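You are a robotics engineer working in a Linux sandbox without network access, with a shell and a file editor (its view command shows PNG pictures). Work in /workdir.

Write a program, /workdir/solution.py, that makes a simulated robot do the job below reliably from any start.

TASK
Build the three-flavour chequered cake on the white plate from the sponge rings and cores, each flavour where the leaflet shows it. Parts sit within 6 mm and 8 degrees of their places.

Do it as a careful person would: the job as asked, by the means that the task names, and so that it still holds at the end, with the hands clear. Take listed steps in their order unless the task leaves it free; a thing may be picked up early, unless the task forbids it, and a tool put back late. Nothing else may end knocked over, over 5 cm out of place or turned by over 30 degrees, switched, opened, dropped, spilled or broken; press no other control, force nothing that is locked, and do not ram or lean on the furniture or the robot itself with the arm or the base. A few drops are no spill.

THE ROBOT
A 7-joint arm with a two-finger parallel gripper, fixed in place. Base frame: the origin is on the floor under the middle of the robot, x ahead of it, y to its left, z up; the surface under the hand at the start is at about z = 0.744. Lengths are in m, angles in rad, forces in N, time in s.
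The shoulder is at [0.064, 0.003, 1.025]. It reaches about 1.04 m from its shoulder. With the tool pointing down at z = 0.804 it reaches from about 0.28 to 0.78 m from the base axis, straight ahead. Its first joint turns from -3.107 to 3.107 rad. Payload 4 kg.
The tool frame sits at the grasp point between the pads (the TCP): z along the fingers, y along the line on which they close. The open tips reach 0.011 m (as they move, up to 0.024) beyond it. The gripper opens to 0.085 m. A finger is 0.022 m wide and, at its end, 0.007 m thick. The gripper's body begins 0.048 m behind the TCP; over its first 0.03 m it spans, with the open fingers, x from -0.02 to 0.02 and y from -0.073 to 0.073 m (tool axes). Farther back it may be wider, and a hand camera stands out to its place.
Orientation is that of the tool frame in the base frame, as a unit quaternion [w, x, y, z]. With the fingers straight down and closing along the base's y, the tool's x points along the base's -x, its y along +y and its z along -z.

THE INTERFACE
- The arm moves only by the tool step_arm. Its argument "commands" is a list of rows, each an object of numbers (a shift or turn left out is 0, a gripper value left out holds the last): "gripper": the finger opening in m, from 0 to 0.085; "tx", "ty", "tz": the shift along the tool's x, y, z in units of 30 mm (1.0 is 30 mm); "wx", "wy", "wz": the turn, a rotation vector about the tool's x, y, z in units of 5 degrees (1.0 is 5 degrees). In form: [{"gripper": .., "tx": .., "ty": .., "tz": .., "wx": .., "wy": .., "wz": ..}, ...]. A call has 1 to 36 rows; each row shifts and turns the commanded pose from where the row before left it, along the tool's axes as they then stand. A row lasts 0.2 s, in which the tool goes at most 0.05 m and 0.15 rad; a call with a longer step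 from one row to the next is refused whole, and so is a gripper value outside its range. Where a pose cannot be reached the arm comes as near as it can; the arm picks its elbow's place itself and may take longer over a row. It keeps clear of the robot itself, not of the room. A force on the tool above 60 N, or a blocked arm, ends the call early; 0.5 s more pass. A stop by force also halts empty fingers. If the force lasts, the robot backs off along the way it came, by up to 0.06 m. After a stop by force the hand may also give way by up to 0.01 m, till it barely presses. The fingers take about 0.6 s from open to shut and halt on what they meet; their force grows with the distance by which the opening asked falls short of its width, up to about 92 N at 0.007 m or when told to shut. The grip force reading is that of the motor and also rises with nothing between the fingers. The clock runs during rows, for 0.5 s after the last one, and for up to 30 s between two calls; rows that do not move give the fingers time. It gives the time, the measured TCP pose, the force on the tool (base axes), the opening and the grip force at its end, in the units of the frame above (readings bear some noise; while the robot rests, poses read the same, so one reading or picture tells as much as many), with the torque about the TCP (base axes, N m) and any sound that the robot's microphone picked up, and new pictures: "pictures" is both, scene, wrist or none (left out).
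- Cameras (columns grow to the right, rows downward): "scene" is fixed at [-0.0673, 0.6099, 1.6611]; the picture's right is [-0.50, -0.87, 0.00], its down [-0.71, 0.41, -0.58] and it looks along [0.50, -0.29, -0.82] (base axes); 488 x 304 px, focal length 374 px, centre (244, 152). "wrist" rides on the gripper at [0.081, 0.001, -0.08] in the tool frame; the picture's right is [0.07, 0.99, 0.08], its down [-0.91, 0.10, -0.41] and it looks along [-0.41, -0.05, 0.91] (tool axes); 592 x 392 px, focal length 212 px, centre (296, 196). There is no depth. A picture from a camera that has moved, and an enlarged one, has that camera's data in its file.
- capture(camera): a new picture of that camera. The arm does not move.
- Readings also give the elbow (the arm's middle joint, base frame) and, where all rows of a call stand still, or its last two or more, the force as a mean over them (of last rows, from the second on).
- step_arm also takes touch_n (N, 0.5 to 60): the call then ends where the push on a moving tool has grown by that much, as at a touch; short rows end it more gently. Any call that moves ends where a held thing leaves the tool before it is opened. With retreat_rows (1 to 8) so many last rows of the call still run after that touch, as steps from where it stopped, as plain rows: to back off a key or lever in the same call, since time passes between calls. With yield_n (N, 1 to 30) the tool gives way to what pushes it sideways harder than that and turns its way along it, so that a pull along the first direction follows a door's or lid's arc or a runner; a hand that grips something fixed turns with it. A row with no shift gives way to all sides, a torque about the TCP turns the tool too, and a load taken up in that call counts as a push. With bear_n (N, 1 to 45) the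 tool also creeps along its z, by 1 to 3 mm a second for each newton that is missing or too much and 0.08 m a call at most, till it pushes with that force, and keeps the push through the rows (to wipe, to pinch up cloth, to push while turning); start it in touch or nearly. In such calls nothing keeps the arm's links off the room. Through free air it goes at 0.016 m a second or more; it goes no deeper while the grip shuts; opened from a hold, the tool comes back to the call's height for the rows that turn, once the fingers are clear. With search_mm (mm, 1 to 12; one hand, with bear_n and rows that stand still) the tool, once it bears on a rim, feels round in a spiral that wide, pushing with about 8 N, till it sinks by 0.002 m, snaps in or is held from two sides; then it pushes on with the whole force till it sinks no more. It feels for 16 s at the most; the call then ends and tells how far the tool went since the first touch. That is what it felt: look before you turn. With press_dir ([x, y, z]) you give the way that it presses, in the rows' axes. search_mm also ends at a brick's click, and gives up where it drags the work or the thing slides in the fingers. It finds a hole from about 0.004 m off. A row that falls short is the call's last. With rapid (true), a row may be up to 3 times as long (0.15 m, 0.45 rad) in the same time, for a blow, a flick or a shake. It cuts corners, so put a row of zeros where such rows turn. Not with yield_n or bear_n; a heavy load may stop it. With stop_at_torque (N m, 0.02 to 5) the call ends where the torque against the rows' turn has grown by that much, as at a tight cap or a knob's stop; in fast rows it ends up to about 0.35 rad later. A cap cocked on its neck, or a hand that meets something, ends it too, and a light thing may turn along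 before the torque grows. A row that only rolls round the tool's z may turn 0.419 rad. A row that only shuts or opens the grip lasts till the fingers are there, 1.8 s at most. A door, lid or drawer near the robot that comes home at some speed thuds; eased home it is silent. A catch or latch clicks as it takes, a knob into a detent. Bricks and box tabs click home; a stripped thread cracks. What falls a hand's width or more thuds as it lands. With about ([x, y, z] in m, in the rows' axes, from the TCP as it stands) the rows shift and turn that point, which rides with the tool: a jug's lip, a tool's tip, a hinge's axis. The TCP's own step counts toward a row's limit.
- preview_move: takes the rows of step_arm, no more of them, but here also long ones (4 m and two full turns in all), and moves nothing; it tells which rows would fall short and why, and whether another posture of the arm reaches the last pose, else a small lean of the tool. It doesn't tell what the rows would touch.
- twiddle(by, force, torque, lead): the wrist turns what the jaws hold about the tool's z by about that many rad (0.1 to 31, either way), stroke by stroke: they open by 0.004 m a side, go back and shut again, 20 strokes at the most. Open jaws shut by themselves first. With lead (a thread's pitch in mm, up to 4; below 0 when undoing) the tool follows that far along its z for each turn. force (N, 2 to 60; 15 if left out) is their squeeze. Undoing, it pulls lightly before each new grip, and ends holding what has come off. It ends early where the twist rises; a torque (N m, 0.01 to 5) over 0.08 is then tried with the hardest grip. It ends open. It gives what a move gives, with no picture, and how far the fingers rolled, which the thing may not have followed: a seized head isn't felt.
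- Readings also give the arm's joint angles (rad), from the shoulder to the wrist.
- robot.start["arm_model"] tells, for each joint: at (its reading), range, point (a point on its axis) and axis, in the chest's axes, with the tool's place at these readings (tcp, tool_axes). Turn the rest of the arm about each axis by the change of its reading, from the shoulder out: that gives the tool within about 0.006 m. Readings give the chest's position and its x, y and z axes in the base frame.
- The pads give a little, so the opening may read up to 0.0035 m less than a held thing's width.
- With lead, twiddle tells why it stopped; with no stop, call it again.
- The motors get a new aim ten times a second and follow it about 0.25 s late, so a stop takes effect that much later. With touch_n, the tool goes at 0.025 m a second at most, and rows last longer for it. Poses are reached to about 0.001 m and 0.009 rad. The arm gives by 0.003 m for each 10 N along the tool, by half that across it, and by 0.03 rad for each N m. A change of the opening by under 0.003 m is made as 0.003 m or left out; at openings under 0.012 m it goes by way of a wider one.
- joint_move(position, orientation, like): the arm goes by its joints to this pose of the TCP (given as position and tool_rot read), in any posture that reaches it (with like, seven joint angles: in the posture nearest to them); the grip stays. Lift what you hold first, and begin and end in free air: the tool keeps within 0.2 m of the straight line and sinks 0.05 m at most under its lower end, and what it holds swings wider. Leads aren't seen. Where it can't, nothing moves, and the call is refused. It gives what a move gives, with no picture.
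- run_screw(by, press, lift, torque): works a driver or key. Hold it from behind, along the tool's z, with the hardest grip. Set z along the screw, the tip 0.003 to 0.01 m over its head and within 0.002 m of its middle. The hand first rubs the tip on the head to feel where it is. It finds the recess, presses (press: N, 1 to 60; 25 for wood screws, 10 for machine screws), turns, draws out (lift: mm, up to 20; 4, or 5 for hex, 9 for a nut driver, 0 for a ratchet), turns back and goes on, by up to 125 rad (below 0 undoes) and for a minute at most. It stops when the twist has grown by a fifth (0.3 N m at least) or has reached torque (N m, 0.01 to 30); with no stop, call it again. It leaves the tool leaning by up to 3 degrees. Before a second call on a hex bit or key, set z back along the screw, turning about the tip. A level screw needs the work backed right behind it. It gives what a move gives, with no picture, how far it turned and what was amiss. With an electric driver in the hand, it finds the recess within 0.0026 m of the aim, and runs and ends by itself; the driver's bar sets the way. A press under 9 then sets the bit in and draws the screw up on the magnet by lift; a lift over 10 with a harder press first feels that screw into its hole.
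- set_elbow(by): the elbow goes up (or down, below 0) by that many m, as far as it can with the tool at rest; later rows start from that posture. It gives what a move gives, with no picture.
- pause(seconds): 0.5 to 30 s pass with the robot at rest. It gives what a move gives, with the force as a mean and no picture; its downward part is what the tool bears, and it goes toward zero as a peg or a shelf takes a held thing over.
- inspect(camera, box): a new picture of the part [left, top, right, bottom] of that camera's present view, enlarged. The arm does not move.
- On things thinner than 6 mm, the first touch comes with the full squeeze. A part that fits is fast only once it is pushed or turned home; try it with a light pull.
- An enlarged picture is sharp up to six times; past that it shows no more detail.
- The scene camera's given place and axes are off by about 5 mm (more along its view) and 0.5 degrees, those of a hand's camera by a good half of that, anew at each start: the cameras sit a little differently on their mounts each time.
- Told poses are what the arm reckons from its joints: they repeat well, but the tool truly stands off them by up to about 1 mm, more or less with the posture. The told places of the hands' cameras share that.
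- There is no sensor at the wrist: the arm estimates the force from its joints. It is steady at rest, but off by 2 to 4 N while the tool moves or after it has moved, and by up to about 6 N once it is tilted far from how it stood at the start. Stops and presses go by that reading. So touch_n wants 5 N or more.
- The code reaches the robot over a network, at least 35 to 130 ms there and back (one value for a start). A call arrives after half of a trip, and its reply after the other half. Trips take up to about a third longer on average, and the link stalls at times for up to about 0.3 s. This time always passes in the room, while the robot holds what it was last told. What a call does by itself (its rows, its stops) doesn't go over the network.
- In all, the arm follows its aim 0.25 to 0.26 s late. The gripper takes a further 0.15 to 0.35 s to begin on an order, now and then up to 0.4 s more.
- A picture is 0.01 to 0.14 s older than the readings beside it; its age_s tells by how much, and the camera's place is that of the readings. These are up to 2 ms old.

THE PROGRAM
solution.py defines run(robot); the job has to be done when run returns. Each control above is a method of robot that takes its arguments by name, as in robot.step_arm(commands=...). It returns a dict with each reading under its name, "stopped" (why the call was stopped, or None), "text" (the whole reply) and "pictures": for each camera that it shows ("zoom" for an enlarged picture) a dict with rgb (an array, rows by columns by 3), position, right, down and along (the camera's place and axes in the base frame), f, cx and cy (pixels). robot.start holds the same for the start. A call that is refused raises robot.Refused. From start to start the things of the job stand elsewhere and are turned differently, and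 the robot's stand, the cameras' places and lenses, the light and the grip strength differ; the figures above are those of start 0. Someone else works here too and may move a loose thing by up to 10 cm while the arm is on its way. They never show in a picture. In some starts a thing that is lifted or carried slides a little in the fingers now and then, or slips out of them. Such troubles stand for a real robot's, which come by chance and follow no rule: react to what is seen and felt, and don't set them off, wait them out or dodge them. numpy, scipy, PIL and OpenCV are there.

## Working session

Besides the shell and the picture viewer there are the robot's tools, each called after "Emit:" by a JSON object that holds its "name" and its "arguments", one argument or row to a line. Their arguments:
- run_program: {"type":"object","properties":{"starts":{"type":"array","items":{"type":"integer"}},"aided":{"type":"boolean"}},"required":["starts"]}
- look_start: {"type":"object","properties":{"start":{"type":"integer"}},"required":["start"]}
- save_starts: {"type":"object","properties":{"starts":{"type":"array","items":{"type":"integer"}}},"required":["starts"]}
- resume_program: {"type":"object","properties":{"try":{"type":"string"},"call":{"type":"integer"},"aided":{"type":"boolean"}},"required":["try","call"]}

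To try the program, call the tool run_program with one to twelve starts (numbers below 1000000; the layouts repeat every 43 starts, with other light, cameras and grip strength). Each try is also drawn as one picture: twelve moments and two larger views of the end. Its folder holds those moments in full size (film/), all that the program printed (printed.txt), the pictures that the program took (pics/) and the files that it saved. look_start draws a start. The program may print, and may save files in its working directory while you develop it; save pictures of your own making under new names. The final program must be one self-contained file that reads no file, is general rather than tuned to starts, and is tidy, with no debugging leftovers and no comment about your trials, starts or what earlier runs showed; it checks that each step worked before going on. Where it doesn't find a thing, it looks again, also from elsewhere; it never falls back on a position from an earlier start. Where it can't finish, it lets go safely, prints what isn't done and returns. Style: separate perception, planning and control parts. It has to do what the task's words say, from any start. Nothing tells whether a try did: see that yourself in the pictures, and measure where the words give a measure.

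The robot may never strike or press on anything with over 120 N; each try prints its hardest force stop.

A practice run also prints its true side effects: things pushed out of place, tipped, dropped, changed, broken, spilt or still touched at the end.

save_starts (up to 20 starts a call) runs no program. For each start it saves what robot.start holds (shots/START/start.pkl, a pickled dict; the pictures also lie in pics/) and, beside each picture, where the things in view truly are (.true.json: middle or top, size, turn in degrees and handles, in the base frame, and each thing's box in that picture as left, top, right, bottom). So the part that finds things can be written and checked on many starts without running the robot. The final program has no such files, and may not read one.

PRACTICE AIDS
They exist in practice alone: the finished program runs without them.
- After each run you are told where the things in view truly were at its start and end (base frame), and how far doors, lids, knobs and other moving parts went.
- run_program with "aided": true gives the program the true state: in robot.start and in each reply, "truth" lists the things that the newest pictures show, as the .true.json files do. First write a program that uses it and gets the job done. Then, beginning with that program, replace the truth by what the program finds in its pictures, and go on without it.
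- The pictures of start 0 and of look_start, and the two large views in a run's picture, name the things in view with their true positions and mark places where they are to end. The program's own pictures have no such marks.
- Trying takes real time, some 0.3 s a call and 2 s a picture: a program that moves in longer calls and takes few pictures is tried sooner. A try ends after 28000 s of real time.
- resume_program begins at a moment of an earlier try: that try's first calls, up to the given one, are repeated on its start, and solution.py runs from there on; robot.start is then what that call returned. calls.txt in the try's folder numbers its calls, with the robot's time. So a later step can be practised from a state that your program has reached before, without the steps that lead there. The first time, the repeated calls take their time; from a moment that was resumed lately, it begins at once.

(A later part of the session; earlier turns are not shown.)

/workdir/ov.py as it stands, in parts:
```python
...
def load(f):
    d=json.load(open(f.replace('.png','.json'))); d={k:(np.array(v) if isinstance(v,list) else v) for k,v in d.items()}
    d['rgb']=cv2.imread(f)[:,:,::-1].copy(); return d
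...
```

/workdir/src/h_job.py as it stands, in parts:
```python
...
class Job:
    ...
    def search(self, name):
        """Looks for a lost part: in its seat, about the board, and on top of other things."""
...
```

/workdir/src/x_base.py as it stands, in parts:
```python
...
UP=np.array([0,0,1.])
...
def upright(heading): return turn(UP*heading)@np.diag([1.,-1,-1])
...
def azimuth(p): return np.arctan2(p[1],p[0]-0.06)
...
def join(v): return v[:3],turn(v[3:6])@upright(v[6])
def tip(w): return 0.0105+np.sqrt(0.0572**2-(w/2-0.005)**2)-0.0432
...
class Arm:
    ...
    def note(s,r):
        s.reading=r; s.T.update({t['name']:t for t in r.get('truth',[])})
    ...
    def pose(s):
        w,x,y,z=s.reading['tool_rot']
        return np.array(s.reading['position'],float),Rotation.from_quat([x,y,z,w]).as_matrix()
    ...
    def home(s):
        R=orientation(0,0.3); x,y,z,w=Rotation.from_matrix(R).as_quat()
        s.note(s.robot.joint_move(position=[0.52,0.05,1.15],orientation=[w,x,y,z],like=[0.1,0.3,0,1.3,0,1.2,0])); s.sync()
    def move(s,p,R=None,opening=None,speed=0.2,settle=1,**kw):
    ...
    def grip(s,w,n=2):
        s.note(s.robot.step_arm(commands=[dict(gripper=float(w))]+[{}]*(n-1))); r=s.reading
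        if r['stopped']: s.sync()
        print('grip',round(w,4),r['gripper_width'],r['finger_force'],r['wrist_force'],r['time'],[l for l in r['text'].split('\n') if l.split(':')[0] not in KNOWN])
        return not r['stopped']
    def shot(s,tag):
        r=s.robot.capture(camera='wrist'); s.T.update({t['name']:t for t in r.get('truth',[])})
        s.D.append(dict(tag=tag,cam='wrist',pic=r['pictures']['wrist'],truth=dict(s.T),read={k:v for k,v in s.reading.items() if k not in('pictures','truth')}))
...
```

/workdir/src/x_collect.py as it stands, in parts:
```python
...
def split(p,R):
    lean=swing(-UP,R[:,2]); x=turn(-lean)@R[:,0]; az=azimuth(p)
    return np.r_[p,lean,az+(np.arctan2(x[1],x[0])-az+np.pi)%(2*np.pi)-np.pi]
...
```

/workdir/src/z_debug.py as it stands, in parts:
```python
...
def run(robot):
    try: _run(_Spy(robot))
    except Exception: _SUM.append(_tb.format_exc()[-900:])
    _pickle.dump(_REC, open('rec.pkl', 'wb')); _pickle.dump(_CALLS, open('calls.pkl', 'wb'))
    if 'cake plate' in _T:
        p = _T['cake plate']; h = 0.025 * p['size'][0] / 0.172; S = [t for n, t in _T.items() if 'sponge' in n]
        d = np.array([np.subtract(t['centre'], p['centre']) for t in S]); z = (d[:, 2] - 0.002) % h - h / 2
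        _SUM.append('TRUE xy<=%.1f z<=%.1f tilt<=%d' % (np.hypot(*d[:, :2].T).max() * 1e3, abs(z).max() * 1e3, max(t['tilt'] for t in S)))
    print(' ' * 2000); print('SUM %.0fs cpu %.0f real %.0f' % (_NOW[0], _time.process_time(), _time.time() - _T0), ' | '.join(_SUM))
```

```bash
cd /workdir && sed -i "s/print(' ' \* 2000); print('SUM/print(' ' * 2400); print('SUM/" src/z_debug.py && cat > sb.sh <<'E'
#!/bin/sh
# sb.sh run before after : log round each setback, compactly
grep -n -B$2 -A$3 '^!!' $1/printed.txt | grep -v -E '^[0-9]+.(> check_hold|Looking)' | sed -e 's/ q \[[^]]*\]//' -e 's/the commanded pose is now the measured one//' -e 's/   step_arm/ s/' -e 's/ sponge//' | cut -c1-170
E
chmod +x sb.sh; ./sb.sh runs/016_start4 20 4
```

```text
128-> deliver []
129- s 9 144.1 [0.5599, -0.1206, 0.8364] w 0.0389 0.9 F [-0.5, -0.4, -0.2] 
130-   pic 82
132-< check_hold 0.0s cocoa core err [-0.  -0.3  0.1] sup 0.77 tilt 0/0 in hand [ 0.2 -0.4 26.3]
133-< find_stack 0.0s [-0.  -0.1 -0. ]
134-> put []
135- s 3 145.4 [0.5598, -0.1204, 0.8366] w 0.0389 0.7 F [-0.7, -0.6, -0.2] 
136- s 9 147.8 [0.5594, -0.1204, 0.8025] w 0.0389 1.6 F [-0.8, -1.0, -0.8] 
137- s 1 149.0 [0.5594, -0.1204, 0.8026] w 0.0475 0.0 F [-0.8, -1.0, -0.7] 
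138-   pause 0 150.1 [0.5594, -0.1204, 0.8025] w 0.0475 0.0 F [-0.8, -1.0, -0.7] 
139- s 5 151.7 [0.5598, -0.1208, 0.8427] w 0.0475 0.1 F [0.9, -0.8, -0.7] 
140-> check_seat []
141- s 7 153.8 [0.4761, -0.1725, 0.8701] w 0.0852 0.0 F [-0.2, -0.5, -1.9] 
142-   pic 89
143- s 7 155.9 [0.5098, -0.0365, 0.8687] w 0.0852 0.1 F [0.0, -1.6, -0.7] 
144-   pic 91
145-< find_at_seat 0.1s cocoa core err [ 0.1 -0.1  4. ] sup 0.72 tilt 8/0 off seat [-0.6 -0.7  5. ]
146-< find_stack 0.0s [-0.1  0.2 -0. ]
147-< check_seat 0.2s False
148:!! the cocoa core does not sit in its place
150-> back_off []
151- s 7 158.2 [0.51, -0.0363, 0.9192] w 0.0852 0.1 F [-0.5, -0.8, -1.4] 
152-> press_home [('core', 'cocoa')]
--
343-   pic 212
344- s 7 328.1 [0.5095, -0.0364, 0.9175] w 0.0852 0.1 F [-0.8, -2.1, -2.0] 
345-   pic 214
346-< find_at_seat 0.2s small lemon ring err [ 0.1 -0.3  0.3] sup 0.89 tilt 1/0 off seat [-0.6  0.2  0.1]
347-< find_stack 0.1s [-0.   0.4 -0. ]
348-< check_seat 0.3s True
349-> fetch [('core', 'cherry')]
350- s 7 330.4 [0.3807, -0.0497, 0.8822] w 0.0852 0.1 F [0.2, -2.2, -1.0] 
351-   pic 216
352- s 7 332.6 [0.331, -0.1793, 0.8822] w 0.0852 0.1 F [-0.3, -1.2, -0.2] 
353-   pic 218
354-< plan_grasp 0.2s cherry core err [ 0.1 -0.3  0.7] sup 0.87 tilt 0/0 lean 0 twist 0 pitch 0
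355- s 8 335.1 [0.4209, -0.139, 0.8136] w 0.0523 0.0 F [-0.8, -0.8, -0.1] 
356-   pic 220
357-> grasp []
358- s 3 336.5 [0.4208, -0.1391, 0.8139] w 0.0523 0.0 F [-0.8, -0.7, -0.1] 
359- s 8 338.7 [0.4206, -0.1392, 0.785] w 0.0523 0.1 F [-1.0, -0.9, -1.2] 
360- s 1 339.9 [0.421, -0.1393, 0.7855] w 0.0379 27.4 F [-1.3, -1.0, -0.4] 
361-   pause 0 341.0 [0.421, -0.1393, 0.7855] w 0.0413 0.0 F [-1.1, -1.1, -1.2] 
362- s 6 341.9 [0.4208, -0.1389, 0.7903] w 0.0396 1.4 F [-0.7, -1.4, -1.3] stopped in row 1: the held thing left the tool; 
363:!! stopped in row 1: the held thing left the tool; 
365-> back_off []
366- s 7 343.9 [0.4207, -0.139, 0.8406] w 0.0401 0.0 F [-0.5, -1.3, -1.6] 
367-   pic 227
369:!! the cherry core is not in the fingers
370-> fetch [('core', 'cherry')]
371- s 7 346.2 [0.3609, -0.0621, 0.8834] w 0.0852 0.1 F [-0.2, -1.8, -1.0] 
372-   pic 229
373- s 7 348.4 [0.3433, -0.2012, 0.8819] w 0.0852 0.1 F [0.0, -1.6, -0.1] 
374-   pic 231
375-< plan_grasp 0.2s cherry core err [ 0.1 -0.4  0.2] sup 0.88 tilt 0/0 lean 0 twist 70 pitch 0
376- s 13 351.9 [0.4226, -0.1386, 0.8128] w 0.0523 0.0 F [0.2, -0.6, -1.0] 
377-   pic 233
378-> grasp []
379- s 3 353.2 [0.4218, -0.1395, 0.8135] w 0.0523 0.0 F [0.3, -0.8, -0.9] 
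380- s 8 355.4 [0.4217, -0.1396, 0.7847] w 0.0523 0.1 F [-0.8, -1.0, -0.2] 
381- s 1 356.9 [0.4219, -0.1393, 0.7852] w 0.0389 1.0 F [-0.9, -1.3, 0.6] 
382-   pause 0 358.0 [0.4219, -0.1393, 0.7852] w 0.0389 1.1 F [-0.7, -1.4, 0.7] 
383- s 6 359.8 [0.4221, -0.1392, 0.8349] w 0.0389 1.1 F [-0.1, -1.3, -0.5] 
384-   pic 239
386-< check_hold 0.0s cherry core err [ 0.3 -0.3  0.1] sup 0.83 tilt 0/0 in hand [-0.1  0.2 25.8]
387-> deliver []
388- s 15 363.3 [0.5588, -0.1199, 0.8853] w 0.0413 0.8 F [-0.5, -1.0, -0.5] stopped in row 15: the held thing left the tool; 
389:!! stopped in row 15: the held thing left the tool; 
391-> back_off []
392- s 7 365.3 [0.5588, -0.1201, 0.9356] w 0.0413 0.1 F [-0.6, -1.2, -0.7] 
393-   pic 242
395:!! the cherry core is not in the fingers
396-> fetch [('core', 'cherry')]
397- s 9 368.0 [0.4054, -0.0415, 0.8825] w 0.0847 0.0 F [0.2, -1.1, -1.3] 
398-   pic 244
399- s 7 370.1 [0.3252, -0.1562, 0.8828] w 0.0847 0.0 F [-0.7, -1.6, -2.3] 
400-   pic 246
401:!! the cherry core is not where it was
403-> back_off []
404- s 7 372.9 [0.3252, -0.1566, 0.9323] w 0.0847 0.0 F [-0.4, -1.0, -1.6] 
405-> search [('core', 'cherry')]
--
423- s 3 387.0 [0.575, -0.1183, 0.8937] w 0.0521 0.0 F [-0.3, -0.5, -0.3] 
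424- s 11 389.8 [0.5683, -0.1211, 0.8533] w 0.0521 0.1 F [-1.2, -0.8, -0.6] 
425- s 1 391.0 [0.5683, -0.121, 0.8534] w 0.0401 0.1 F [-1.3, -0.8, -0.4] 
426-   pause 0 392.1 [0.5683, -0.121, 0.8534] w 0.0401 0.3 F [-1.3, -0.7, -0.5] 
427- s 6 393.9 [0.5685, -0.1211, 0.9025] w 0.0401 1.1 F [-0.6, -1.1, -1.1] 
428-   pic 263
430-< check_hold 0.0s cherry core err [-0.2 -0.  -0.2] sup 0.84 tilt 48/51 in hand [-5.  -0.8 22.8]
431-> deliver []
432-> set_down []
433- s 13 397.2 [0.6182, 0.1235, 0.8243] w 0.0401 0.3 F [-0.2, -1.8, -1.6] 
434-   pic 265
436-< check_hold 0.0s cherry core err [ 0.3  1.2 -0.1] sup 0.96 tilt 7/19 in hand [-5.  -0.8 22.8]
437-> put []
438- s 3 398.6 [0.6184, 0.1232, 0.8245] w 0.0401 0.7 F [-0.2, -1.9, -1.5] 
439- s 11 401.4 [0.6178, 0.1231, 0.7836] w 0.0401 1.0 F [-0.2, -1.9, -1.1] 
440- s 1 402.4 [0.6177, 0.1231, 0.7834] w 0.048 0.0 F [-0.1, -1.5, -1.8] 
441-   pause 0 403.5 [0.6178, 0.1231, 0.7835] w 0.048 0.0 F [-0.2, -1.6, -1.9] 
442- s 5 405.1 [0.6182, 0.1223, 0.8238] w 0.048 0.0 F [-0.1, -1.4, -3.2] 
443:!! the cherry core needs another grip
445-> back_off []
446- s 7 407.2 [0.6179, 0.122, 0.8737] w 0.048 0.1 F [-0.2, -0.4, -3.5] 
447- s 14 410.6 [0.5201, 0.0496, 1.1501] w 0.048 0.0 F [-0.5, -1.7, -1.8] 
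```

```bash
cd /workdir && ./sb.sh runs/016_start3 8 12 | tail -20; echo; ./sb.sh runs/016_start2 16 3 | tail -18; echo;  ./sb.sh runs/016_start12 22 30; grep -h "find_at_seat" runs/016_start*/printed.txt | awk '{print}' | python3 -c "
import sys,re,numpy as np
for l in sys.stdin:
    m=re.search(r'err \[(.*?)\].*tilt (\d+)/.*seat \[(.*?)\]',l)
    if not m: print(l.strip()); continue
    if np.linalg.norm([float(x) for x in m[1].split()])>2.5 or int(m[2])>6: print(l.strip())
"
```

```text
131-< find_stack 0.0s [-0.1  0.3  0. ]
--
370- s 8 335.5 [0.4925, -0.3804, 0.8203] w 0.0533 0.0 F [-2.0, 0.4, 1.7] 
371-   pic 225
372-> grasp []
373- s 3 336.8 [0.4923, -0.3801, 0.8191] w 0.0533 0.1 F [-2.5, -0.1, 3.3] 
374- s 8 339.0 [0.4922, -0.3811, 0.7905] w 0.0533 0.2 F [-1.9, 1.0, 2.9] 
375- s 1 340.3 [0.4924, -0.3813, 0.7919] w 0.0353 15.1 F [-2.5, 1.0, 5.4] 
376-   pause 0 341.4 [0.4924, -0.3814, 0.7907] w 0.0413 0.4 F [-1.4, 1.2, 2.2] 
377- s 6 342.0 [0.4924, -0.3814, 0.7952] w 0.0413 0.4 F [-1.2, 0.6, 0.9] stopped in row 1: the held thing left the tool; 
378:!! stopped in row 1: the held thing left the tool; 
380-> back_off []
381- s 7 344.0 [0.4922, -0.3819, 0.8453] w 0.0413 0.8 F [-0.6, 1.6, -0.7] 
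382-   pic 232
384-< check_hold 0.0s lemon core err [ 0.1  0.7 -0.5] sup 0.92 tilt 0/0 in hand [-0.4 -0.3 25.8]
385-> deliver []
386- s 15 347.6 [0.6153, -0.0744, 0.891] w 0.0413 0.3 F [-1.1, 1.5, -1.7] 
387-   pic 234
389-< check_hold 0.0s lemon core err [-0.  -0.1 -0.8] sup 0.94 tilt 0/0 in hand [-0.4 -0.3 25.8]
390-< find_stack 0.0s [ 0.2 -0.1  0. ]

--
367- s 15 348.6 [0.7335, 0.1615, 0.9017] w 0.0408 0.7 F [1.9, 0.0, -0.4] 
368-   pic 228
370-< check_hold 0.0s lemon core err [1.1 0.6 7.3] sup 0.86 tilt 0/13 in hand [ 2.1 -0.2 19.6]
371-< find_stack 0.0s [0.1 0.2 0. ]
372-> set_down []
373- s 12 351.7 [0.6265, -0.0525, 0.8339] w 0.0403 0.9 F [0.9, -1.2, 1.2] 
374-   pic 230
376-< check_hold 0.0s lemon core err [1.4 0.  7.4] sup 0.87 tilt 0/12 in hand [ 2.1 -0.2 19.6]
377-> put []
378- s 3 353.1 [0.6264, -0.0523, 0.834] w 0.0408 0.7 F [1.0, -1.3, 1.3] 
379- s 11 355.9 [0.627, -0.0521, 0.7916] w 0.0408 1.5 F [0.9, 0.2, 3.4] 
380- s 1 357.1 [0.6268, -0.0519, 0.7912] w 0.0487 0.0 F [0.5, 0.7, 1.4] 
381-   pause 0 358.2 [0.6269, -0.052, 0.7915] w 0.0487 0.1 F [0.7, 0.8, 1.4] 
382- s 5 359.8 [0.627, -0.0518, 0.8312] w 0.0487 0.1 F [-0.1, 0.7, 0.7] 
383:!! the lemon core needs another grip
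385-> back_off []
386- s 7 361.8 [0.6265, -0.052, 0.8811] w 0.0487 0.0 F [0.2, -0.2, 0.1] 

162-   pic 103
164-< check_hold 0.0s large lemon ring err [0.1 0.1 1.2] sup 0.79 tilt 0/0 in hand [ 0.8  0.4 11.5]
165-> deliver []
166- s 9 166.7 [0.5682, 0.1005, 0.8565] w 0.068 0.1 F [0.7, -2.9, -0.8] 
167-   pic 105
169-< check_hold 0.0s large lemon ring err [ 0.1 -0.4  0.5] sup 0.85 tilt 0/0 in hand [ 0.9  0.1 12. ]
170-< find_stack 0.0s [0.4 0.4 0. ]
171-> put []
172- s 3 168.0 [0.5689, 0.1009, 0.8557] w 0.068 0.0 F [0.3, -3.4, -1.0] 
173- s 11 170.7 [0.5689, 0.1012, 0.8127] w 0.068 0.1 F [-0.4, -1.8, -0.1] 
174- s 1 172.4 [0.569, 0.1012, 0.8128] w 0.0565 0.1 F [-0.4, -1.7, 0.7] 
175-   pause 0 173.5 [0.569, 0.1012, 0.8128] w 0.0565 0.1 F [-0.4, -1.7, 0.8] 
176- s 5 175.0 [0.5687, 0.102, 0.8528] w 0.0565 0.1 F [0.8, -2.2, 0.8] 
177-> check_seat []
178- s 7 177.0 [0.4882, 0.1563, 0.9031] w 0.0853 0.1 F [0.4, -0.5, 0.8] 
179-   pic 112
180- s 7 179.1 [0.5163, 0.0191, 0.9022] w 0.0853 0.2 F [0.2, -2.2, -0.3] 
181-   pic 114
182-< find_at_seat 0.1s None
183-< check_seat 0.2s False
184:!! the lemon large ring does not sit in its place
186-> back_off []
187- s 7 181.2 [0.5163, 0.0198, 0.9535] w 0.0853 0.0 F [0.2, -2.6, 0.8] 
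188-> search [('large ring', 'lemon')]
189-> check_seat []
190- s 7 183.2 [0.5377, 0.0081, 0.9025] w 0.0853 0.1 F [2.1, -3.0, -0.2] 
191-   pic 117
192- s 7 185.3 [0.4773, 0.1345, 0.9021] w 0.0853 0.1 F [0.1, -3.1, 0.0] 
193-   pic 119
194-< find_at_seat 0.1s None
195-< check_seat 0.2s False
196-> look_over_board []
197- s 11 188.3 [0.4038, 0.3625, 1.0241] w 0.0853 0.0 F [0.3, -1.0, 0.1] 
198-   pic 121
199- s 15 191.9 [0.4029, -0.1022, 1.0247] w 0.0853 0.0 F [1.4, -2.2, 1.3] 
200-   pic 123
201- s 9 194.4 [0.4035, 0.1297, 1.0248] w 0.0853 0.0 F [1.6, -0.6, 1.0] 
202-   pic 125
203-< find_stack 0.0s [-0.6 -0.2  0. ]
204-< look_over_board 0.7s cake plate err [-1.  -0.2  2.3] sup 0.98 tilt 0/0
205-  large cocoa ring err [-0.9 -0.7  0.6] sup 0.88 tilt 0/0
206-  small lemon ring err [-1.  -1.   0.8] sup 0.91 tilt 0/0
207-  cherry core err [-1.6  0.1  2.8] sup 0.78 tilt 0/0
208-  large cherry ring err [-0.8 -1.4  1.7] sup 0.84 tilt 12/12
209-  small cocoa ring err [-0.5  0.6  1.8] sup 0.87 tilt 15/15
210-  small cherry ring err [-0.8 -0.5  1.8] sup 0.83 tilt 0/0
211-  cocoa core err [-0.5 -0.3  1.2] sup 0.80 tilt 4/0
212-  lemon core err [-1.2  1.1  1.5] sup 0.90 tilt 1/0
213-> fetch [('large ring', 'lemon')]
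214- s 9 199.7 [0.4766, 0.134, 0.9034] w 0.0853 0.0 F [0.0, -1.1, 1.5] 
< find_at_seat 0.1s cocoa sponge core err [-0.5 -0.8  2.5] sup 0.75 tilt 4/0 off seat [-0.4 -0.2  2.7]
< find_at_seat 0.1s cherry sponge core err [-1.6 -0.8  5. ] sup 0.81 tilt 2/0 off seat [-0.  -1.   4.3]
< find_at_seat 0.1s cherry sponge core err [-1.8  0.   2.3] sup 0.86 tilt 4/0 off seat [-0.3 -0.2  1.6]
< find_at_seat 0.1s cherry sponge core err [-1.4 -0.1  2.8] sup 0.78 tilt 4/0 off seat [-0.9 -0.1  2. ]
< find_at_seat 0.1s None
< find_at_seat 0.1s None
< find_at_seat 0.1s cocoa sponge core err [-0.2 -0.   3.9] sup 0.65 tilt 7/0 off seat [-0.5 -1.   3.1]
< find_at_seat 0.1s cocoa sponge core err [-0.7  0.9  3.4] sup 0.71 tilt 3/0 off seat [0.6 1.1 5.1]
< find_at_seat 0.1s cherry sponge core err [ 0.2 -1.8  5.2] sup 0.76 tilt 10/0 off seat [ 3.5 -1.3  4.7]
< find_at_seat 0.2s cherry sponge core err [0.  0.3 4.4] sup 0.70 tilt 4/0 off seat [0.2 0.8 3.9]
< find_at_seat 0.1s cocoa sponge core err [-0.3 -0.5  5.2] sup 0.64 tilt 9/0 off seat [-0.9 -1.2  5.4]
< find_at_seat 0.1s cocoa sponge core err [-0.5  0.5  3.6] sup 0.67 tilt 4/0 off seat [-0.8 -0.2  3.8]
< find_at_seat 0.1s cocoa sponge core err [ 0.1 -0.1  4. ] sup 0.72 tilt 8/0 off seat [-0.6 -0.7  5. ]
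< find_at_seat 0.1s cocoa sponge core err [0.1 0.7 2.4] sup 0.65 tilt 4/0 off seat [-0.5 -0.1  3.4]
< find_at_seat 0.2s small cocoa sponge ring err [-0.7 -0.2  2.5] sup 0.61 tilt 1/0 off seat [-0.3  0.6  1.7]
< find_at_seat 0.1s cherry sponge core err [-0.5  0.8 -3.6] sup 0.49 tilt 8/51 off seat [ 0.4  0.1 13.1]
< find_at_seat 0.1s cocoa sponge core err [0.2 0.7 3.8] sup 0.79 tilt 3/0 off seat [0.2 1.2 4.5]
< find_at_seat 0.1s cocoa sponge core err [-0.3  0.6  4. ] sup 0.78 tilt 2/0 off seat [-0.7  1.1  4.6]
< find_at_seat 0.1s cocoa sponge core err [-0.4  0.1  3.2] sup 0.73 tilt 4/0 off seat [ 0.3 -0.8  2.3]
< find_at_seat 0.1s cocoa sponge core err [ 0.7 -1.4  2.9] sup 0.73 tilt 5/0 off seat [1.6 0.3 3.3]
< find_at_seat 0.1s cherry sponge core err [ 0.9 -0.8 -1.2] sup 0.81 tilt 9/0 off seat [ 0.9  0.1 -1.2]
```

```bash
cd /workdir && cat > grips.py <<'E'
import pickle,glob,sys,numpy as np
for d in sorted(glob.glob(sys.argv[1]),key=lambda d:int(d.split('start')[-1])):
    R=pickle.load(open(d+'/rec.pkl','rb')); T={}; out=None
    for n,kw,r in R:
        T.update({t['name']:t for t in r.get('truth',[])})
        g=[c['gripper'] for c in kw.get('commands',[]) if 'gripper' in c]
        if g:
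            if out: print(out); out=None
            D=[t['size'][0] for k,t in T.items() if 'core' in k]
            if len(kw['commands'])==1 and D and -0.004<g[0]-D[0]<0.001: out='%s D%.0f ask %.1f:'%(d[-7:],D[0]*1e3,g[0]*1e3)
        if out and n!='capture': out+=' %.1f/%.1f%s'%(r['gripper_width']*1e3,r['finger_force'],'!' if r['stopped'] else '')
E
python3 grips.py 'runs/016_start*'
```

```text
_start0 D43 ask 41.1: 41.2/0.8 41.2/1.2 41.2/0.8 41.2/0.8 41.2/1.3 41.2/1.1
_start0 D43 ask 41.1: 41.2/0.9 41.2/0.5 41.2/0.6 41.2/1.4 41.2/0.4 41.2/0.3
_start0 D43 ask 41.1: 41.6/0.8 41.6/0.8 41.6/1.0 41.6/1.3 41.6/0.5 41.6/1.2
_start2 D42 ask 40.4: 40.8/1.4 40.8/1.1 40.8/0.3 40.8/1.6 40.8/0.6 40.8/1.2
_start2 D42 ask 40.4: 40.8/1.0 40.8/0.9 40.8/0.7 40.8/1.3 40.8/0.5 40.8/0.6
_start2 D42 ask 40.4: 40.3/1.1 40.8/0.9 40.3/0.5 40.8/0.7 40.3/0.9 40.8/0.7 40.8/1.5
_start2 D42 ask 40.4: 40.8/0.7 40.8/0.9 40.8/0.3 40.3/0.9 40.8/0.5 40.8/1.0
_start3 D43 ask 40.8: 41.3/0.9 41.3/1.4 41.3/0.9 41.3/0.9 41.3/0.9 41.3/0.9
_start3 D43 ask 40.8: 40.1/2.4 40.1/3.0 40.1/1.9 40.1/2.3 40.1/2.2 40.1/2.1
_start3 D43 ask 40.8: 35.3/15.1 41.3/0.4 41.3/0.4! 41.3/0.8 41.3/0.3 41.3/0.0 41.3/0.8
_start4 D42 ask 40.0: 38.9/1.1 38.9/1.2 38.9/1.1 38.9/0.9 38.9/0.7 38.9/1.6
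_start4 D42 ask 40.0: 38.9/1.9 38.9/1.8 38.9/1.7 38.9/1.8 38.9/1.6 38.9/1.4
_start4 D42 ask 40.0: 37.9/27.4 41.3/0.0 39.6/1.4! 40.1/0.0
_start4 D42 ask 40.0: 38.9/1.0 38.9/1.1 38.9/1.1 41.3/0.8! 41.3/0.1
_start4 D42 ask 40.0: 40.1/0.1 40.1/0.3 40.1/1.1 40.1/0.3 40.1/0.7 40.1/1.0
_start4 D42 ask 40.0: 40.3/0.7 40.3/0.8 40.3/0.4 40.3/1.4 40.3/0.9 40.3/0.9
_start5 D47 ask 44.7: 43.7/3.5 43.7/4.2 43.7/2.6 43.7/3.5 43.7/3.9 43.7/3.2
_start5 D47 ask 44.7: 43.7/3.7 43.7/4.0 43.7/4.0 43.7/4.0 43.7/3.8 43.7/3.6
_start5 D47 ask 44.7: 43.9/3.9 43.9/3.9 43.9/3.4 43.9/3.3 43.9/4.2 43.9/3.5
_start6 D45 ask 42.8: 41.6/3.4 41.6/2.7 41.6/3.5 41.6/3.3 41.6/3.2 41.6/3.4
_start6 D45 ask 42.8: 43.2/1.2 43.2/1.7 43.2/1.4 43.2/1.3 43.2/1.5 43.2/1.4
_start6 D45 ask 42.8: 43.6/0.9 43.6/1.0 43.6/0.8 43.6/0.9 43.6/1.0 43.6/0.7
_start7 D45 ask 42.8: 41.6/1.6 41.6/1.2 41.6/1.0 41.6/1.0 41.6/1.4 41.6/1.4
_start7 D45 ask 42.8: 41.2/1.8 41.2/2.0 41.2/1.6 41.2/0.8 41.2/1.4 41.2/1.5
_start7 D45 ask 42.8: 41.2/1.6 41.2/1.4 41.2/1.2 41.2/1.5 41.2/1.7 41.2/1.7
_start8 D44 ask 41.8: 42.4/1.0 42.4/1.4 42.4/1.0 42.4/0.7 42.4/0.8 42.4/0.8
_start8 D44 ask 41.8: 41.2/5.1 41.2/4.4 41.2/4.4 41.2/4.9 41.2/5.0 41.2/4.3
_start8 D44 ask 41.8: 41.2/5.6 41.2/5.7 41.2/5.8 41.2/5.2 41.2/5.3 41.2/4.8
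_start9 D45 ask 42.8: 41.3/0.9 41.3/1.0 41.3/1.6 41.3/1.2 41.3/1.3 41.3/1.4
_start9 D45 ask 42.8: 43.2/1.0 43.2/0.8 43.2/0.1 43.2/0.8 43.2/0.4 43.2/0.0
_start9 D45 ask 42.8: 43.5/0.4 43.5/1.4 43.5/1.0 43.5/0.6 43.5/1.1 43.5/1.0
start10 D44 ask 42.4: 42.3/0.7 42.3/0.7 42.3/0.6 42.3/0.8 42.3/0.4 42.3/0.4
start10 D44 ask 42.4: 42.3/0.4 42.3/1.3 42.3/0.8 42.3/0.7 42.3/0.5 42.3/0.6
start10 D44 ask 42.4: 42.3/0.8 42.3/1.1 42.3/1.1 42.3/1.0 42.3/1.1 42.3/1.0
start12 D44 ask 41.8: 40.3/2.2 40.3/1.8 40.3/1.7 40.3/1.8 40.3/2.3 40.3/2.3
start12 D44 ask 41.8: 40.7/2.4 40.7/1.8 40.7/2.0 40.7/1.8 40.7/1.4 40.7/2.2
start12 D44 ask 41.8: 40.3/2.3 40.3/2.3 40.3/2.1 40.3/2.1 40.3/1.9 40.3/1.9 40.3/2.3
start13 D47 ask 44.9: 45.2/0.2! 45.6/0.9
start13 D47 ask 44.9: 43.9/2.5 43.9/2.9 43.9/2.3 43.9/2.8 43.6/2.5 43.9/2.9
start13 D47 ask 44.9: 45.2/1.2 45.2/1.5 45.2/0.8 45.2/1.2 45.2/0.9 45.2/1.0
start13 D47 ask 44.9: 43.6/2.6 43.6/2.5 43.6/3.2 43.6/2.5 43.6/2.9 43.9/3.8
```

```bash
cd /workdir && python3 - <<'E'
import pickle
R=pickle.load(open('runs/016_start4/rec.pkl','rb'))
for i in (220,223,224,225):
    n,kw,r=R[i]; print(i,n,kw if n!='step_arm' or len(kw['commands'])<3 else '',{k:v for k,v in r.items() if k not in('pictures','truth','text','joint angles','chest axes','chest position','elbow')}); print(r['text'][:300].replace('\n',' | '))
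print(R[220][2]['truth'][1])
E
sed -n 218,228p runs/016_start4/calls.txt | cut -c1-200; sed -n 355,370p runs/016_start2/printed.txt | cut -c1-140; cat src/x_base.py; for r in 006_start0 007_start0 008_start0 009_start0 011_start0; do echo == $r; head -c 900 runs/$r/printed.txt; done
```

```text
220 capture {'camera': 'wrist'} {'stopped': None, 'taken': ''}
taken
223 step_arm {'commands': [{'gripper': 0.04002899238260455}]} {'stopped': None, 'time': 339.9, 'position': [0.421, -0.1393, 0.7855], 'tool_rot': [0.001, 0.984, -0.181, -0.001], 'wrist_force': [-1.3, -1.0, -0.4], 'mean force': [-1.09, -1.09, -1.03], 'wrist_torque': [0.22, -0.16, -0.02], 'gripper_width': 0.0379, 'finger_force': 27.4, "joints allow a turn about the tool's z of": [4.189, -4.189]}
time: 339.9 | position: [0.421, -0.1393, 0.7855] | tool_rot: [0.001, 0.984, -0.181, -0.001] | wrist_force: [-1.3, -1.0, -0.4] | mean force: [-1.09, -1.09, -1.03] | wrist_torque: [0.22, -0.16, -0.02] | gripper_width: 0.0379 | finger_force: 27.4 | joint angles: [-0.319, 0.6, 0.072, 2.047, -0.08, 0.497, 0.087] | elbow: 
224 pause {'seconds': 0.5} {'stopped': None, 'time': 341.0, 'position': [0.421, -0.1393, 0.7855], 'tool_rot': [0.001, 0.984, -0.181, -0.001], 'wrist_force': [-1.1, -1.1, -1.2], 'mean force': [-1.11, -1.22, -0.84], 'wrist_torque': [0.22, -0.17, 0.0], 'gripper_width': 0.0413, 'finger_force': 0.0}
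time: 341.0 | position: [0.421, -0.1393, 0.7855] | tool_rot: [0.001, 0.984, -0.181, -0.001] | wrist_force: [-1.1, -1.1, -1.2] | mean force: [-1.11, -1.22, -0.84] | wrist_torque: [0.22, -0.17, 0.0] | gripper_width: 0.0413 | finger_force: 0.0 | joint angles: [-0.319, 0.6, 0.072, 2.047, -0.08, 0.497, 0.087] | elbow: [0.
225 step_arm  {'stopped': 'stopped in row 1: the held thing left the tool; the commanded pose is now the measured one', 'time': 341.9, 'position': [0.4208, -0.1389, 0.7903], 'tool_rot': [0.0, 0.984, -0.181, 0.0], 'wrist_force': [-0.7, -1.4, -1.3], 'wrist_torque': [0.22, -0.07, -0.14], 'gripper_width': 0.0396, 'finger_force': 1.4, "joints allow a turn about the tool's z of": [4.189, -4.189], 'stopped in row 1': 'the held thing left the tool; the commanded pose is now the measured one'}
time: 341.9 | position: [0.4208, -0.1389, 0.7903] | tool_rot: [0.0, 0.984, -0.181, 0.0] | wrist_force: [-0.7, -1.4, -1.3] | wrist_torque: [0.22, -0.07, -0.14] | gripper_width: 0.0396 | finger_force: 1.4 | joint angles: [-0.321, 0.588, 0.07, 2.046, -0.082, 0.51, 0.087] | elbow: [0.2799, -0.0791, 1.374] | joints allow 
{'name': 'large lemon sponge ring', 'centre': [0.56, -0.12, 0.768], 'size': [0.131, 0.131, 0.024], 'yaw': -15.0, 'tilt': 0, 'foot_top_z': [0.756, 0.779]}
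218 332.7 s capture
219 335.1 s step_arm
220 335.2 s capture
221 336.5 s step_arm
222 338.7 s step_arm
223 339.9 s step_arm
224 341.0 s pause
225 341.9 s step_arm
226 343.9 s step_arm
227 344.0 s capture
228 346.2 s step_arm
   step_arm 8 337.1 [0.801, -0.1701, 0.8298] w 0.0523 0.0 F [0.9, 0.0, 1.4] q [-0.2  1.1  0.   0.7 -0.   1.   0. ] 
   pic 220
> grasp []
   step_arm 3 338.4 [0.8007, -0.1707, 0.831] w 0.0523 0.1 F [0.8, -1.3, 0.0] q [-0.2  1.1  0.   0.7 -0.   1.   0. ] 
   step_arm 9 340.9 [0.8104, -0.1727, 0.7978] w 0.0523 0.1 F [1.0, 1.2, 0.8] q [-0.2  1.2  0.   0.7 -0.   1.   0. ] 
   step_arm 1 341.9 [0.8103, -0.1727, 0.7976] w 0.0403 1.1 F [0.8, 1.4, 1.1] q [-0.2  1.2  0.   0.7 -0.   1.   0. ] 
   pause 0 343.0 [0.8103, -0.1727, 0.7977] w 0.0408 0.9 F [0.9, 1.2, 1.0] q [-0.2  1.2  0.   0.7 -0.   1.   0. ] 
   step_arm 6 344.8 [0.8094, -0.1725, 0.848] w 0.0403 0.5 F [0.1, -0.4, 0.3] q [-0.2  1.1  0.   0.6 -0.   1.1  0. ] 
   pic 226
> check_hold []
< check_hold 0.0s lemon sponge core err [-2.7  0.9 -3.7] sup 0.83 tilt 13/0 in hand [-6.4  0.4 28. ]
> deliver []
   step_arm 15 348.6 [0.7335, 0.1615, 0.9017] w 0.0408 0.7 F [1.9, 0.0, -0.4] q [ 0.2  0.7 -0.1  1.4  0.   0.5 -0. ] 
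   pic 228
> check_hold []
< check_hold 0.0s lemon sponge core err [1.1 0.6 7.3] sup 0.86 tilt 0/13 in hand [ 2.1 -0.2 19.6]
import pickle
import numpy as np, cv2
from scipy.spatial.transform import Rotation
UP=np.array([0,0,1.])
def turn(v): return Rotation.from_rotvec(v).as_matrix()
def unit(v): return v/np.linalg.norm(v,axis=-1,keepdims=True)
def swing(a,b):
    c=np.cross(a,b); n=np.linalg.norm(c)
    return c*(np.arctan2(n,a@b)/n if n>1e-9 else 0)
def upright(heading): return turn(UP*heading)@np.diag([1.,-1,-1])
def orientation(heading,lean=0,towards=0): return turn(lean*np.array([np.sin(towards),-np.cos(towards),0]))@upright(heading)
def azimuth(p): return np.arctan2(p[1],p[0]-0.06)
def split(p,R):
    lean=swing(-UP,R[:,2]); x=turn(-lean)@R[:,0]; az=azimuth(p)
    return np.r_[p,lean,az+(np.arctan2(x[1],x[0])-az+np.pi)%(2*np.pi)-np.pi]
def join(v): return v[:3],turn(v[3:6])@upright(v[6])
def tip(w): return 0.0105+np.sqrt(0.0572**2-(w/2-0.005)**2)-0.0432
def lean_for(p,heading=None):
    d=p-np.array([0.06,0,1.025]); az=azimuth(p)
    for l in np.radians(np.arange(0,60,2)):
        R=orientation(az if heading is None else heading,l,az)
        if np.linalg.norm(d-0.3095*R[:,2])<0.72: return R
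KNOWN=['time','position','tool_rot','wrist_force','wrist_torque','gripper_width','finger_force','joint angles','elbow','chest position','chest axes',"joints allow a turn about the tool's z of",'mean force']
class Arm:
    def __init__(s,robot):
        s.robot=robot; s.T={}; s.D=[]; s.note(robot.start); s.sync()
    def note(s,r):
        s.reading=r; s.T.update({t['name']:t for t in r.get('truth',[])})
    @property
    def pose(s):
        w,x,y,z=s.reading['tool_rot']
        return np.array(s.reading['position'],float),Rotation.from_quat([x,y,z,w]).as_matrix()
    def sync(s): s.aim=s.pose
    def home(s):
        R=orientation(0,0.3); x,y,z,w=Rotation.from_matrix(R).as_quat()
        s.note(s.robot.joint_move(position=[0.52,0.05,1.15],orientation=[w,x,y,z],like=[0.1,0.3,0,1.3,0,1.2,0])); s.sync()
    def move(s,p,R=None,opening=None,speed=0.2,settle=1,**kw):
        R=s.aim[1] if R is None else R
        a,b=split(*s.aim),split(np.array(p,float),R); d=b-a
        n=max(np.linalg.norm(d[:3])/(0.2*speed),(np.linalg.norm(d[3:6])+abs(d[6]))/0.13)
        n=int(np.ceil(n))+1
        wgt=np.minimum(1,np.minimum(np.arange(n)+1,n-np.arange(n))/2); ts=np.cumsum(wgt)/wgt.sum()
        rows=[]
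        for t in ts:
            q,Q=join(a+t*d); p0,R0=s.aim
            v=np.r_[R0.T@(q-p0)/0.03,np.degrees(Rotation.from_matrix(R0.T@Q).as_rotvec())/5]
            rows.append(dict(zip(('tx','ty','tz','wx','wy','wz'),map(float,v)))); s.aim=q,Q
        if opening is not None: rows[0]['gripper']=float(opening)
        rows+=[{}]*settle
        while rows:
            s.note(s.robot.step_arm(commands=rows[:36],**kw)); rows=rows[36:]
            if s.reading['stopped'] or 'out of reach' in s.reading['text']: s.sync(); break
        r=s.reading
        print('move',np.round(p,4),'err',((s.pose[0]-p)*1000).round(1),'rot',np.degrees(Rotation.from_matrix(R.T@s.pose[1]).as_rotvec()).round(2),r['wrist_force'],r['gripper_width'],r['finger_force'],r['time'],[l for l in r['text'].split('\n') if l.split(':')[0] not in KNOWN])
        if not r['stopped'] and settle:
            (p0,R0),(p1,R1)=s.aim,s.pose
            s.aim=p0+0.4*(p1-p0),R0@turn(0.4*Rotation.from_matrix(R0.T@R1).as_rotvec())
        return not r['stopped']
    def grip(s,w,n=2):
        s.note(s.robot.step_arm(commands=[dict(gripper=float(w))]+[{}]*(n-1))); r=s.reading
        if r['stopped']: s.sync()
        print('grip',round(w,4),r['gripper_width'],r['finger_force'],r['wrist_force'],r['time'],[l for l in r['text'].split('\n') if l.split(':')[0] not in KNOWN])
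        return not r['stopped']
    def shot(s,tag):
        r=s.robot.capture(camera='wrist'); s.T.update({t['name']:t for t in r.get('truth',[])})
        s.D.append(dict(tag=tag,cam='wrist',pic=r['pictures']['wrist'],truth=dict(s.T),read={k:v for k,v in s.reading.items() if k not in('pictures','truth')}))
    def c(s,n): return np.array(s.T[n]['centre'])
== 006_start0
scale 0.9709723626558815
move [0.555 0.298 0.806] err [-0.5  1.2  1. ] rot [0.32 0.05 0.18] None [0.7, 0.9, 1.4] 0.0204 0.1 [0.457, 0.878, -0.159, 1.306, 0.145, 0.972, 1.239] []
move [0.555 0.298 0.781] err [-1.   0.5 15.5] rot [0.29 0.21 0.02] stopped in row 15: the force on the tool changed by as much as was asked; the commanded pose now lies on the row's line, as far along as the tool got [-0.3, 0.0, 1.4] 0.0204 0.1 [0.456, 0.892, -0.161, 1.318, 0.148, 0.948, 1.239] ["stopped in row 15: the force on the tool changed by as much as was asked; the commanded pose now lies on the row's line, as far along as the tool got"]
RES touch plate 0.02 0.035499999999999976 [-0.3, 0.0, 1.4] stopped in row 15: the force on the tool changed by as much as was asked; the commanded pose now lies on the row's line, as far along as the tool got
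move [0.555 0.298 0.851] err [-0.4  0.1  0.7] rot [-0.53  0.24 == 007_start0
big, tiny move -> 20.4 0.1 dt 1.6 None []
{'stopped': None, 'text': 'taken', 'taken': ''}
open -> 85.2 0.1 dt 1.4 None []
big, 3mm move -> 20.0 0.0 dt 1.2 None []
None None
None None
None None
None None
None None
40 -> 40.0 0.0 dt 1.5 None []
still 39.5 -> 40.0 0.2 dt 0.8 None []
still 39.0 -> 40.0 0.1 dt 0.8 None []
still 38.5 -> 40.0 0.4 dt 0.7 None []
still 38.0 -> 36.8 0.1 dt 1.3 None []
still 37.5 -> 36.8 0.0 dt 0.8 None []
still 37.0 -> 36.8 0.1 dt 0.7 None []
still 36.5 -> 36.8 0.0 dt 0.8 None []
still 36.0 -> 36.8 0.4 dt 0.8 None []
still 35.5 -> 36.8 0.1 dt 0.7 None []
still 35.0 -> 34.1 0.0 dt 1.3 None []
still 34.5 -> 34.1 0.4 dt 0.8 None []
still 34.0 -> 34.1 0.1 dt 0.7 None []
still 33.5 -> 34.1 0.2 dt 0.8 None []
still 33.0 -> 34.1 0.1 dt 0.7 None []
still 32.5 -> 34.1 0.0 dt 0.8 None []
still 32.0 -> 30.8 0.1 dt 1.3 None []
still 31.5 -> 30.8 0.0 dt 0.7 None []
40 -> 40.0 == 008_start0
scale 0.9709723626558815
RES --- large cocoa sponge ring
move [0.4707 0.4247 0.8489] err [ 0.3  0.3 -0.5] rot [-0.05 -0.1  -0.14] None [-0.6, 0.5, 1.0] 0.0348 0.1 [0.668, 0.86, -0.269, 1.213, 0.23, 1.096, 1.354] []
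move [0.4707 0.4247 0.8169] err [0.2 0.2 0.7] rot [-0.05 -0.1  -0.04] None [0.7, -0.3, 0.0] 0.0348 0.0 [0.67, 0.901, -0.262, 1.243, 0.243, 1.028, 1.344] []
move [0.4707 0.4247 0.8169] err [ 0.2 -0.  -0.6] rot [-0.05 -0.1  -0.04] None [0.3, -0.1, 0.0] 0.0348 0.1 [0.67, 0.901, -0.262, 1.244, 0.243, 1.025, 1.344] []
move [0.4707 0.4247 0.7889] err [-0.8  0.3  0.3] rot [-0.05 -0.1  -0.14] None [0.0, -1.1, -0.2] 0.0348 0.0 [0.674, 0.937, -0.257, 1.265, 0.253, 0.967, 1.333] []
RES gap 3.1 comp 2.0:  1.2s e+0.1 F8.3 | 1.1s e+0.7 F8.8 | 1.6s e-0.4 F6.3 | 1.2s e+0.6 F5.7
RES gap 3.1 comp 2.6:  STOP(9.7) 2.0s e+0.1 F0.1 | 1.1s e+0.2 F0.0 | 1.2s e+0.2 F0.8 | 1.2s e+0.2 F0.1
RES gap 12.0 == 009_start0
scale 0.9709723626558815
RES --- small lemon sponge ring 0.026535958248818853
move [0.35   0.498  0.8509] err [-0.2  0.1  2.2] rot [-0.04  0.25 -0.04] None [0.1, -0.2, 1.0] 0.0144 0.1 [0.853, 0.838, -0.365, 1.272, 0.298, 1.084, 1.283] []
move [0.35   0.498  0.8209] err [-1.3  0.3  0. ] rot [-0.04  0.25 -0.04] None [-0.1, 0.1, 0.1] 0.0144 0.0 [0.859, 0.88, -0.354, 1.306, 0.314, 1.012, 1.267] []
move [0.35   0.498  0.8209] err [0.2 0.7 0.1] rot [ 0.04 -0.25  0.07] None [-0.3, 0.1, -0.1] 0.0144 0.1 [0.864, 0.88, -0.349, 1.3, 0.321, 1.016, 1.264] []
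move [0.35   0.498  0.7909] err [-0.4 -0.5  0.1] rot [ 0.04 -0.25  0.07] None [-0.5, 0.2, 0.1] 0.0144 0.2 [0.867, 0.92, -0.339, 1.328, 0.335, 0.951, 1.251] []
grip 0.0174 0.0172 0.0 [-0.9, 0.7, 0.2] None 14.9 ['mean force: [-0.83, 0.6, 0.27]']
move [0.35   0.498  0.7989] err [ 0.5 -0.2  0.2] rot [ 0.03  0.11 -0.08] None [0.1, 1.0, -0.8] 0.0172 0.== 011_start0
move [0.35  0.498 0.833] err [-0.8  0.5  0.3] rot [ 0.06 -0.1   0.04] [0.2, 0.2, -0.6] 0.0052 0.1 12.1 []
move [0.35   0.498  0.8016] err [-0.8  0.5  1. ] rot [ 0.06 -0.1   0.04] [-0.5, 0.3, 0.1] 0.0052 0.0 13.7 []
grip 0.0105 0.01 0.4 [-0.4, 0.3, 0.0] 15.0 []
move [0.35   0.498  0.8136] err [-0.1  0.8  1.2] rot [ 0.06 -0.1   0.04] [-0.2, 0.9, 0.0] 0.01 0.1 16.4 []
RES small s 0.971 depth 8 dw -16 w 10.0 [0. 0. 0.] 0 [0. 0. 0.] 0 None
move [0.35   0.498  0.8136] err [-0.2  0.7  0.9] rot [ 0.06 -0.1   0.04] [-0.2, 0.8, 0.1] 0.01 0.4 17.4 []
grip 0.0045 0.004 0.0 [-0.2, 0.8, 0.0] 18.8 []
move [0.35  0.498 0.833] err [-0.5  0.4  1. ] rot [ 0.06 -0.1   0.04] [0.5, 0.4, 0.1] 0.004 0.1 19.9 []
move [0.35  0.498 0.833] err [-0.6  0.4  0.7] rot [ 0.06 -0.1   0.04] [0.4, 0.3, 0.1] 0.004 0.1 20.9 []
move [0.35   0.498  0.8016] err [-0.4  0.5  0.8] rot [ 0.06 -0.1   0.04] [0.9, -0.8, 0.1] 0.004 0.4
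```

```bash
cd /workdir && cat src/x_base.py > solution.py && cat >> solution.py <<'E'
def run(robot):
    a=Arm(robot); a.home(); a.shot('h'); a.D.clear(); OUT=[]
    s=np.mean([t['size'][0]/0.138 for n,t in a.T.items() if n.startswith('large')][:1]+[a.T['cake plate']['size'][0]/0.172]); D=0.0443*s; h=0.025*s
    cores=[n for n in a.T if 'core' in n and a.T[n]['tilt']<2 and np.hypot(*a.c(n)[:2])<0.76]
    k=int(abs(a.c('cake plate')[1])*1000)%3
    for n,sq in zip(cores,np.roll([0.0010,0.0014,0.0018],k)):
        res=[]
        R=upright(azimuth(a.c(n)))
        a.move(a.c(n)+UP*0.08,R,D+0.01); a.shot('x')
        a.move(a.c(n)+UP*0.08,R,D+0.01); a.shot('x')
        for i in range(24):
            c=a.c(n)
            if a.T[n]['tilt']>3: break
            p=c+UP*(h/2-0.009+tip(D))
            if np.linalg.norm((p-a.pose[0])[:2])>0.003: a.move(a.pose[0]+UP*0.03); a.move(p+UP*0.03)
            a.move(p,R,speed=0.05); t=a.reading['time']
            a.grip(D-sq,1); r=a.reading; o='%.1fs %.1f/%.0f'%(r['time']-t,(D-r['gripper_width'])*1e3,r['finger_force'])+'!'*bool(r['stopped'])
            a.note(robot.pause(seconds=0.5))
            ok=a.move(p+UP*0.012,speed=0.08); a.shot('x'); a.D.clear(); r=a.reading
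            o+=' %.1f/%.0f'%((D-r['gripper_width'])*1e3,r['finger_force'])+'!'*(not ok)+('' if a.c(n)[2]-c[2]>0.009 else ' LOST')
            res.append(o)
            a.move(p+UP*0.001,speed=0.05); a.grip(D+(0.010 if i%2 else 0.004),1); a.shot('x')
        a.move(a.pose[0]+UP*0.1)
        OUT.append('RES %s sq %.1f: '%(n,sq*1e3)+' | '.join(res))
    print('\n'.join(OUT)); print(' '*3000)
E
```

```text
(no output)
```

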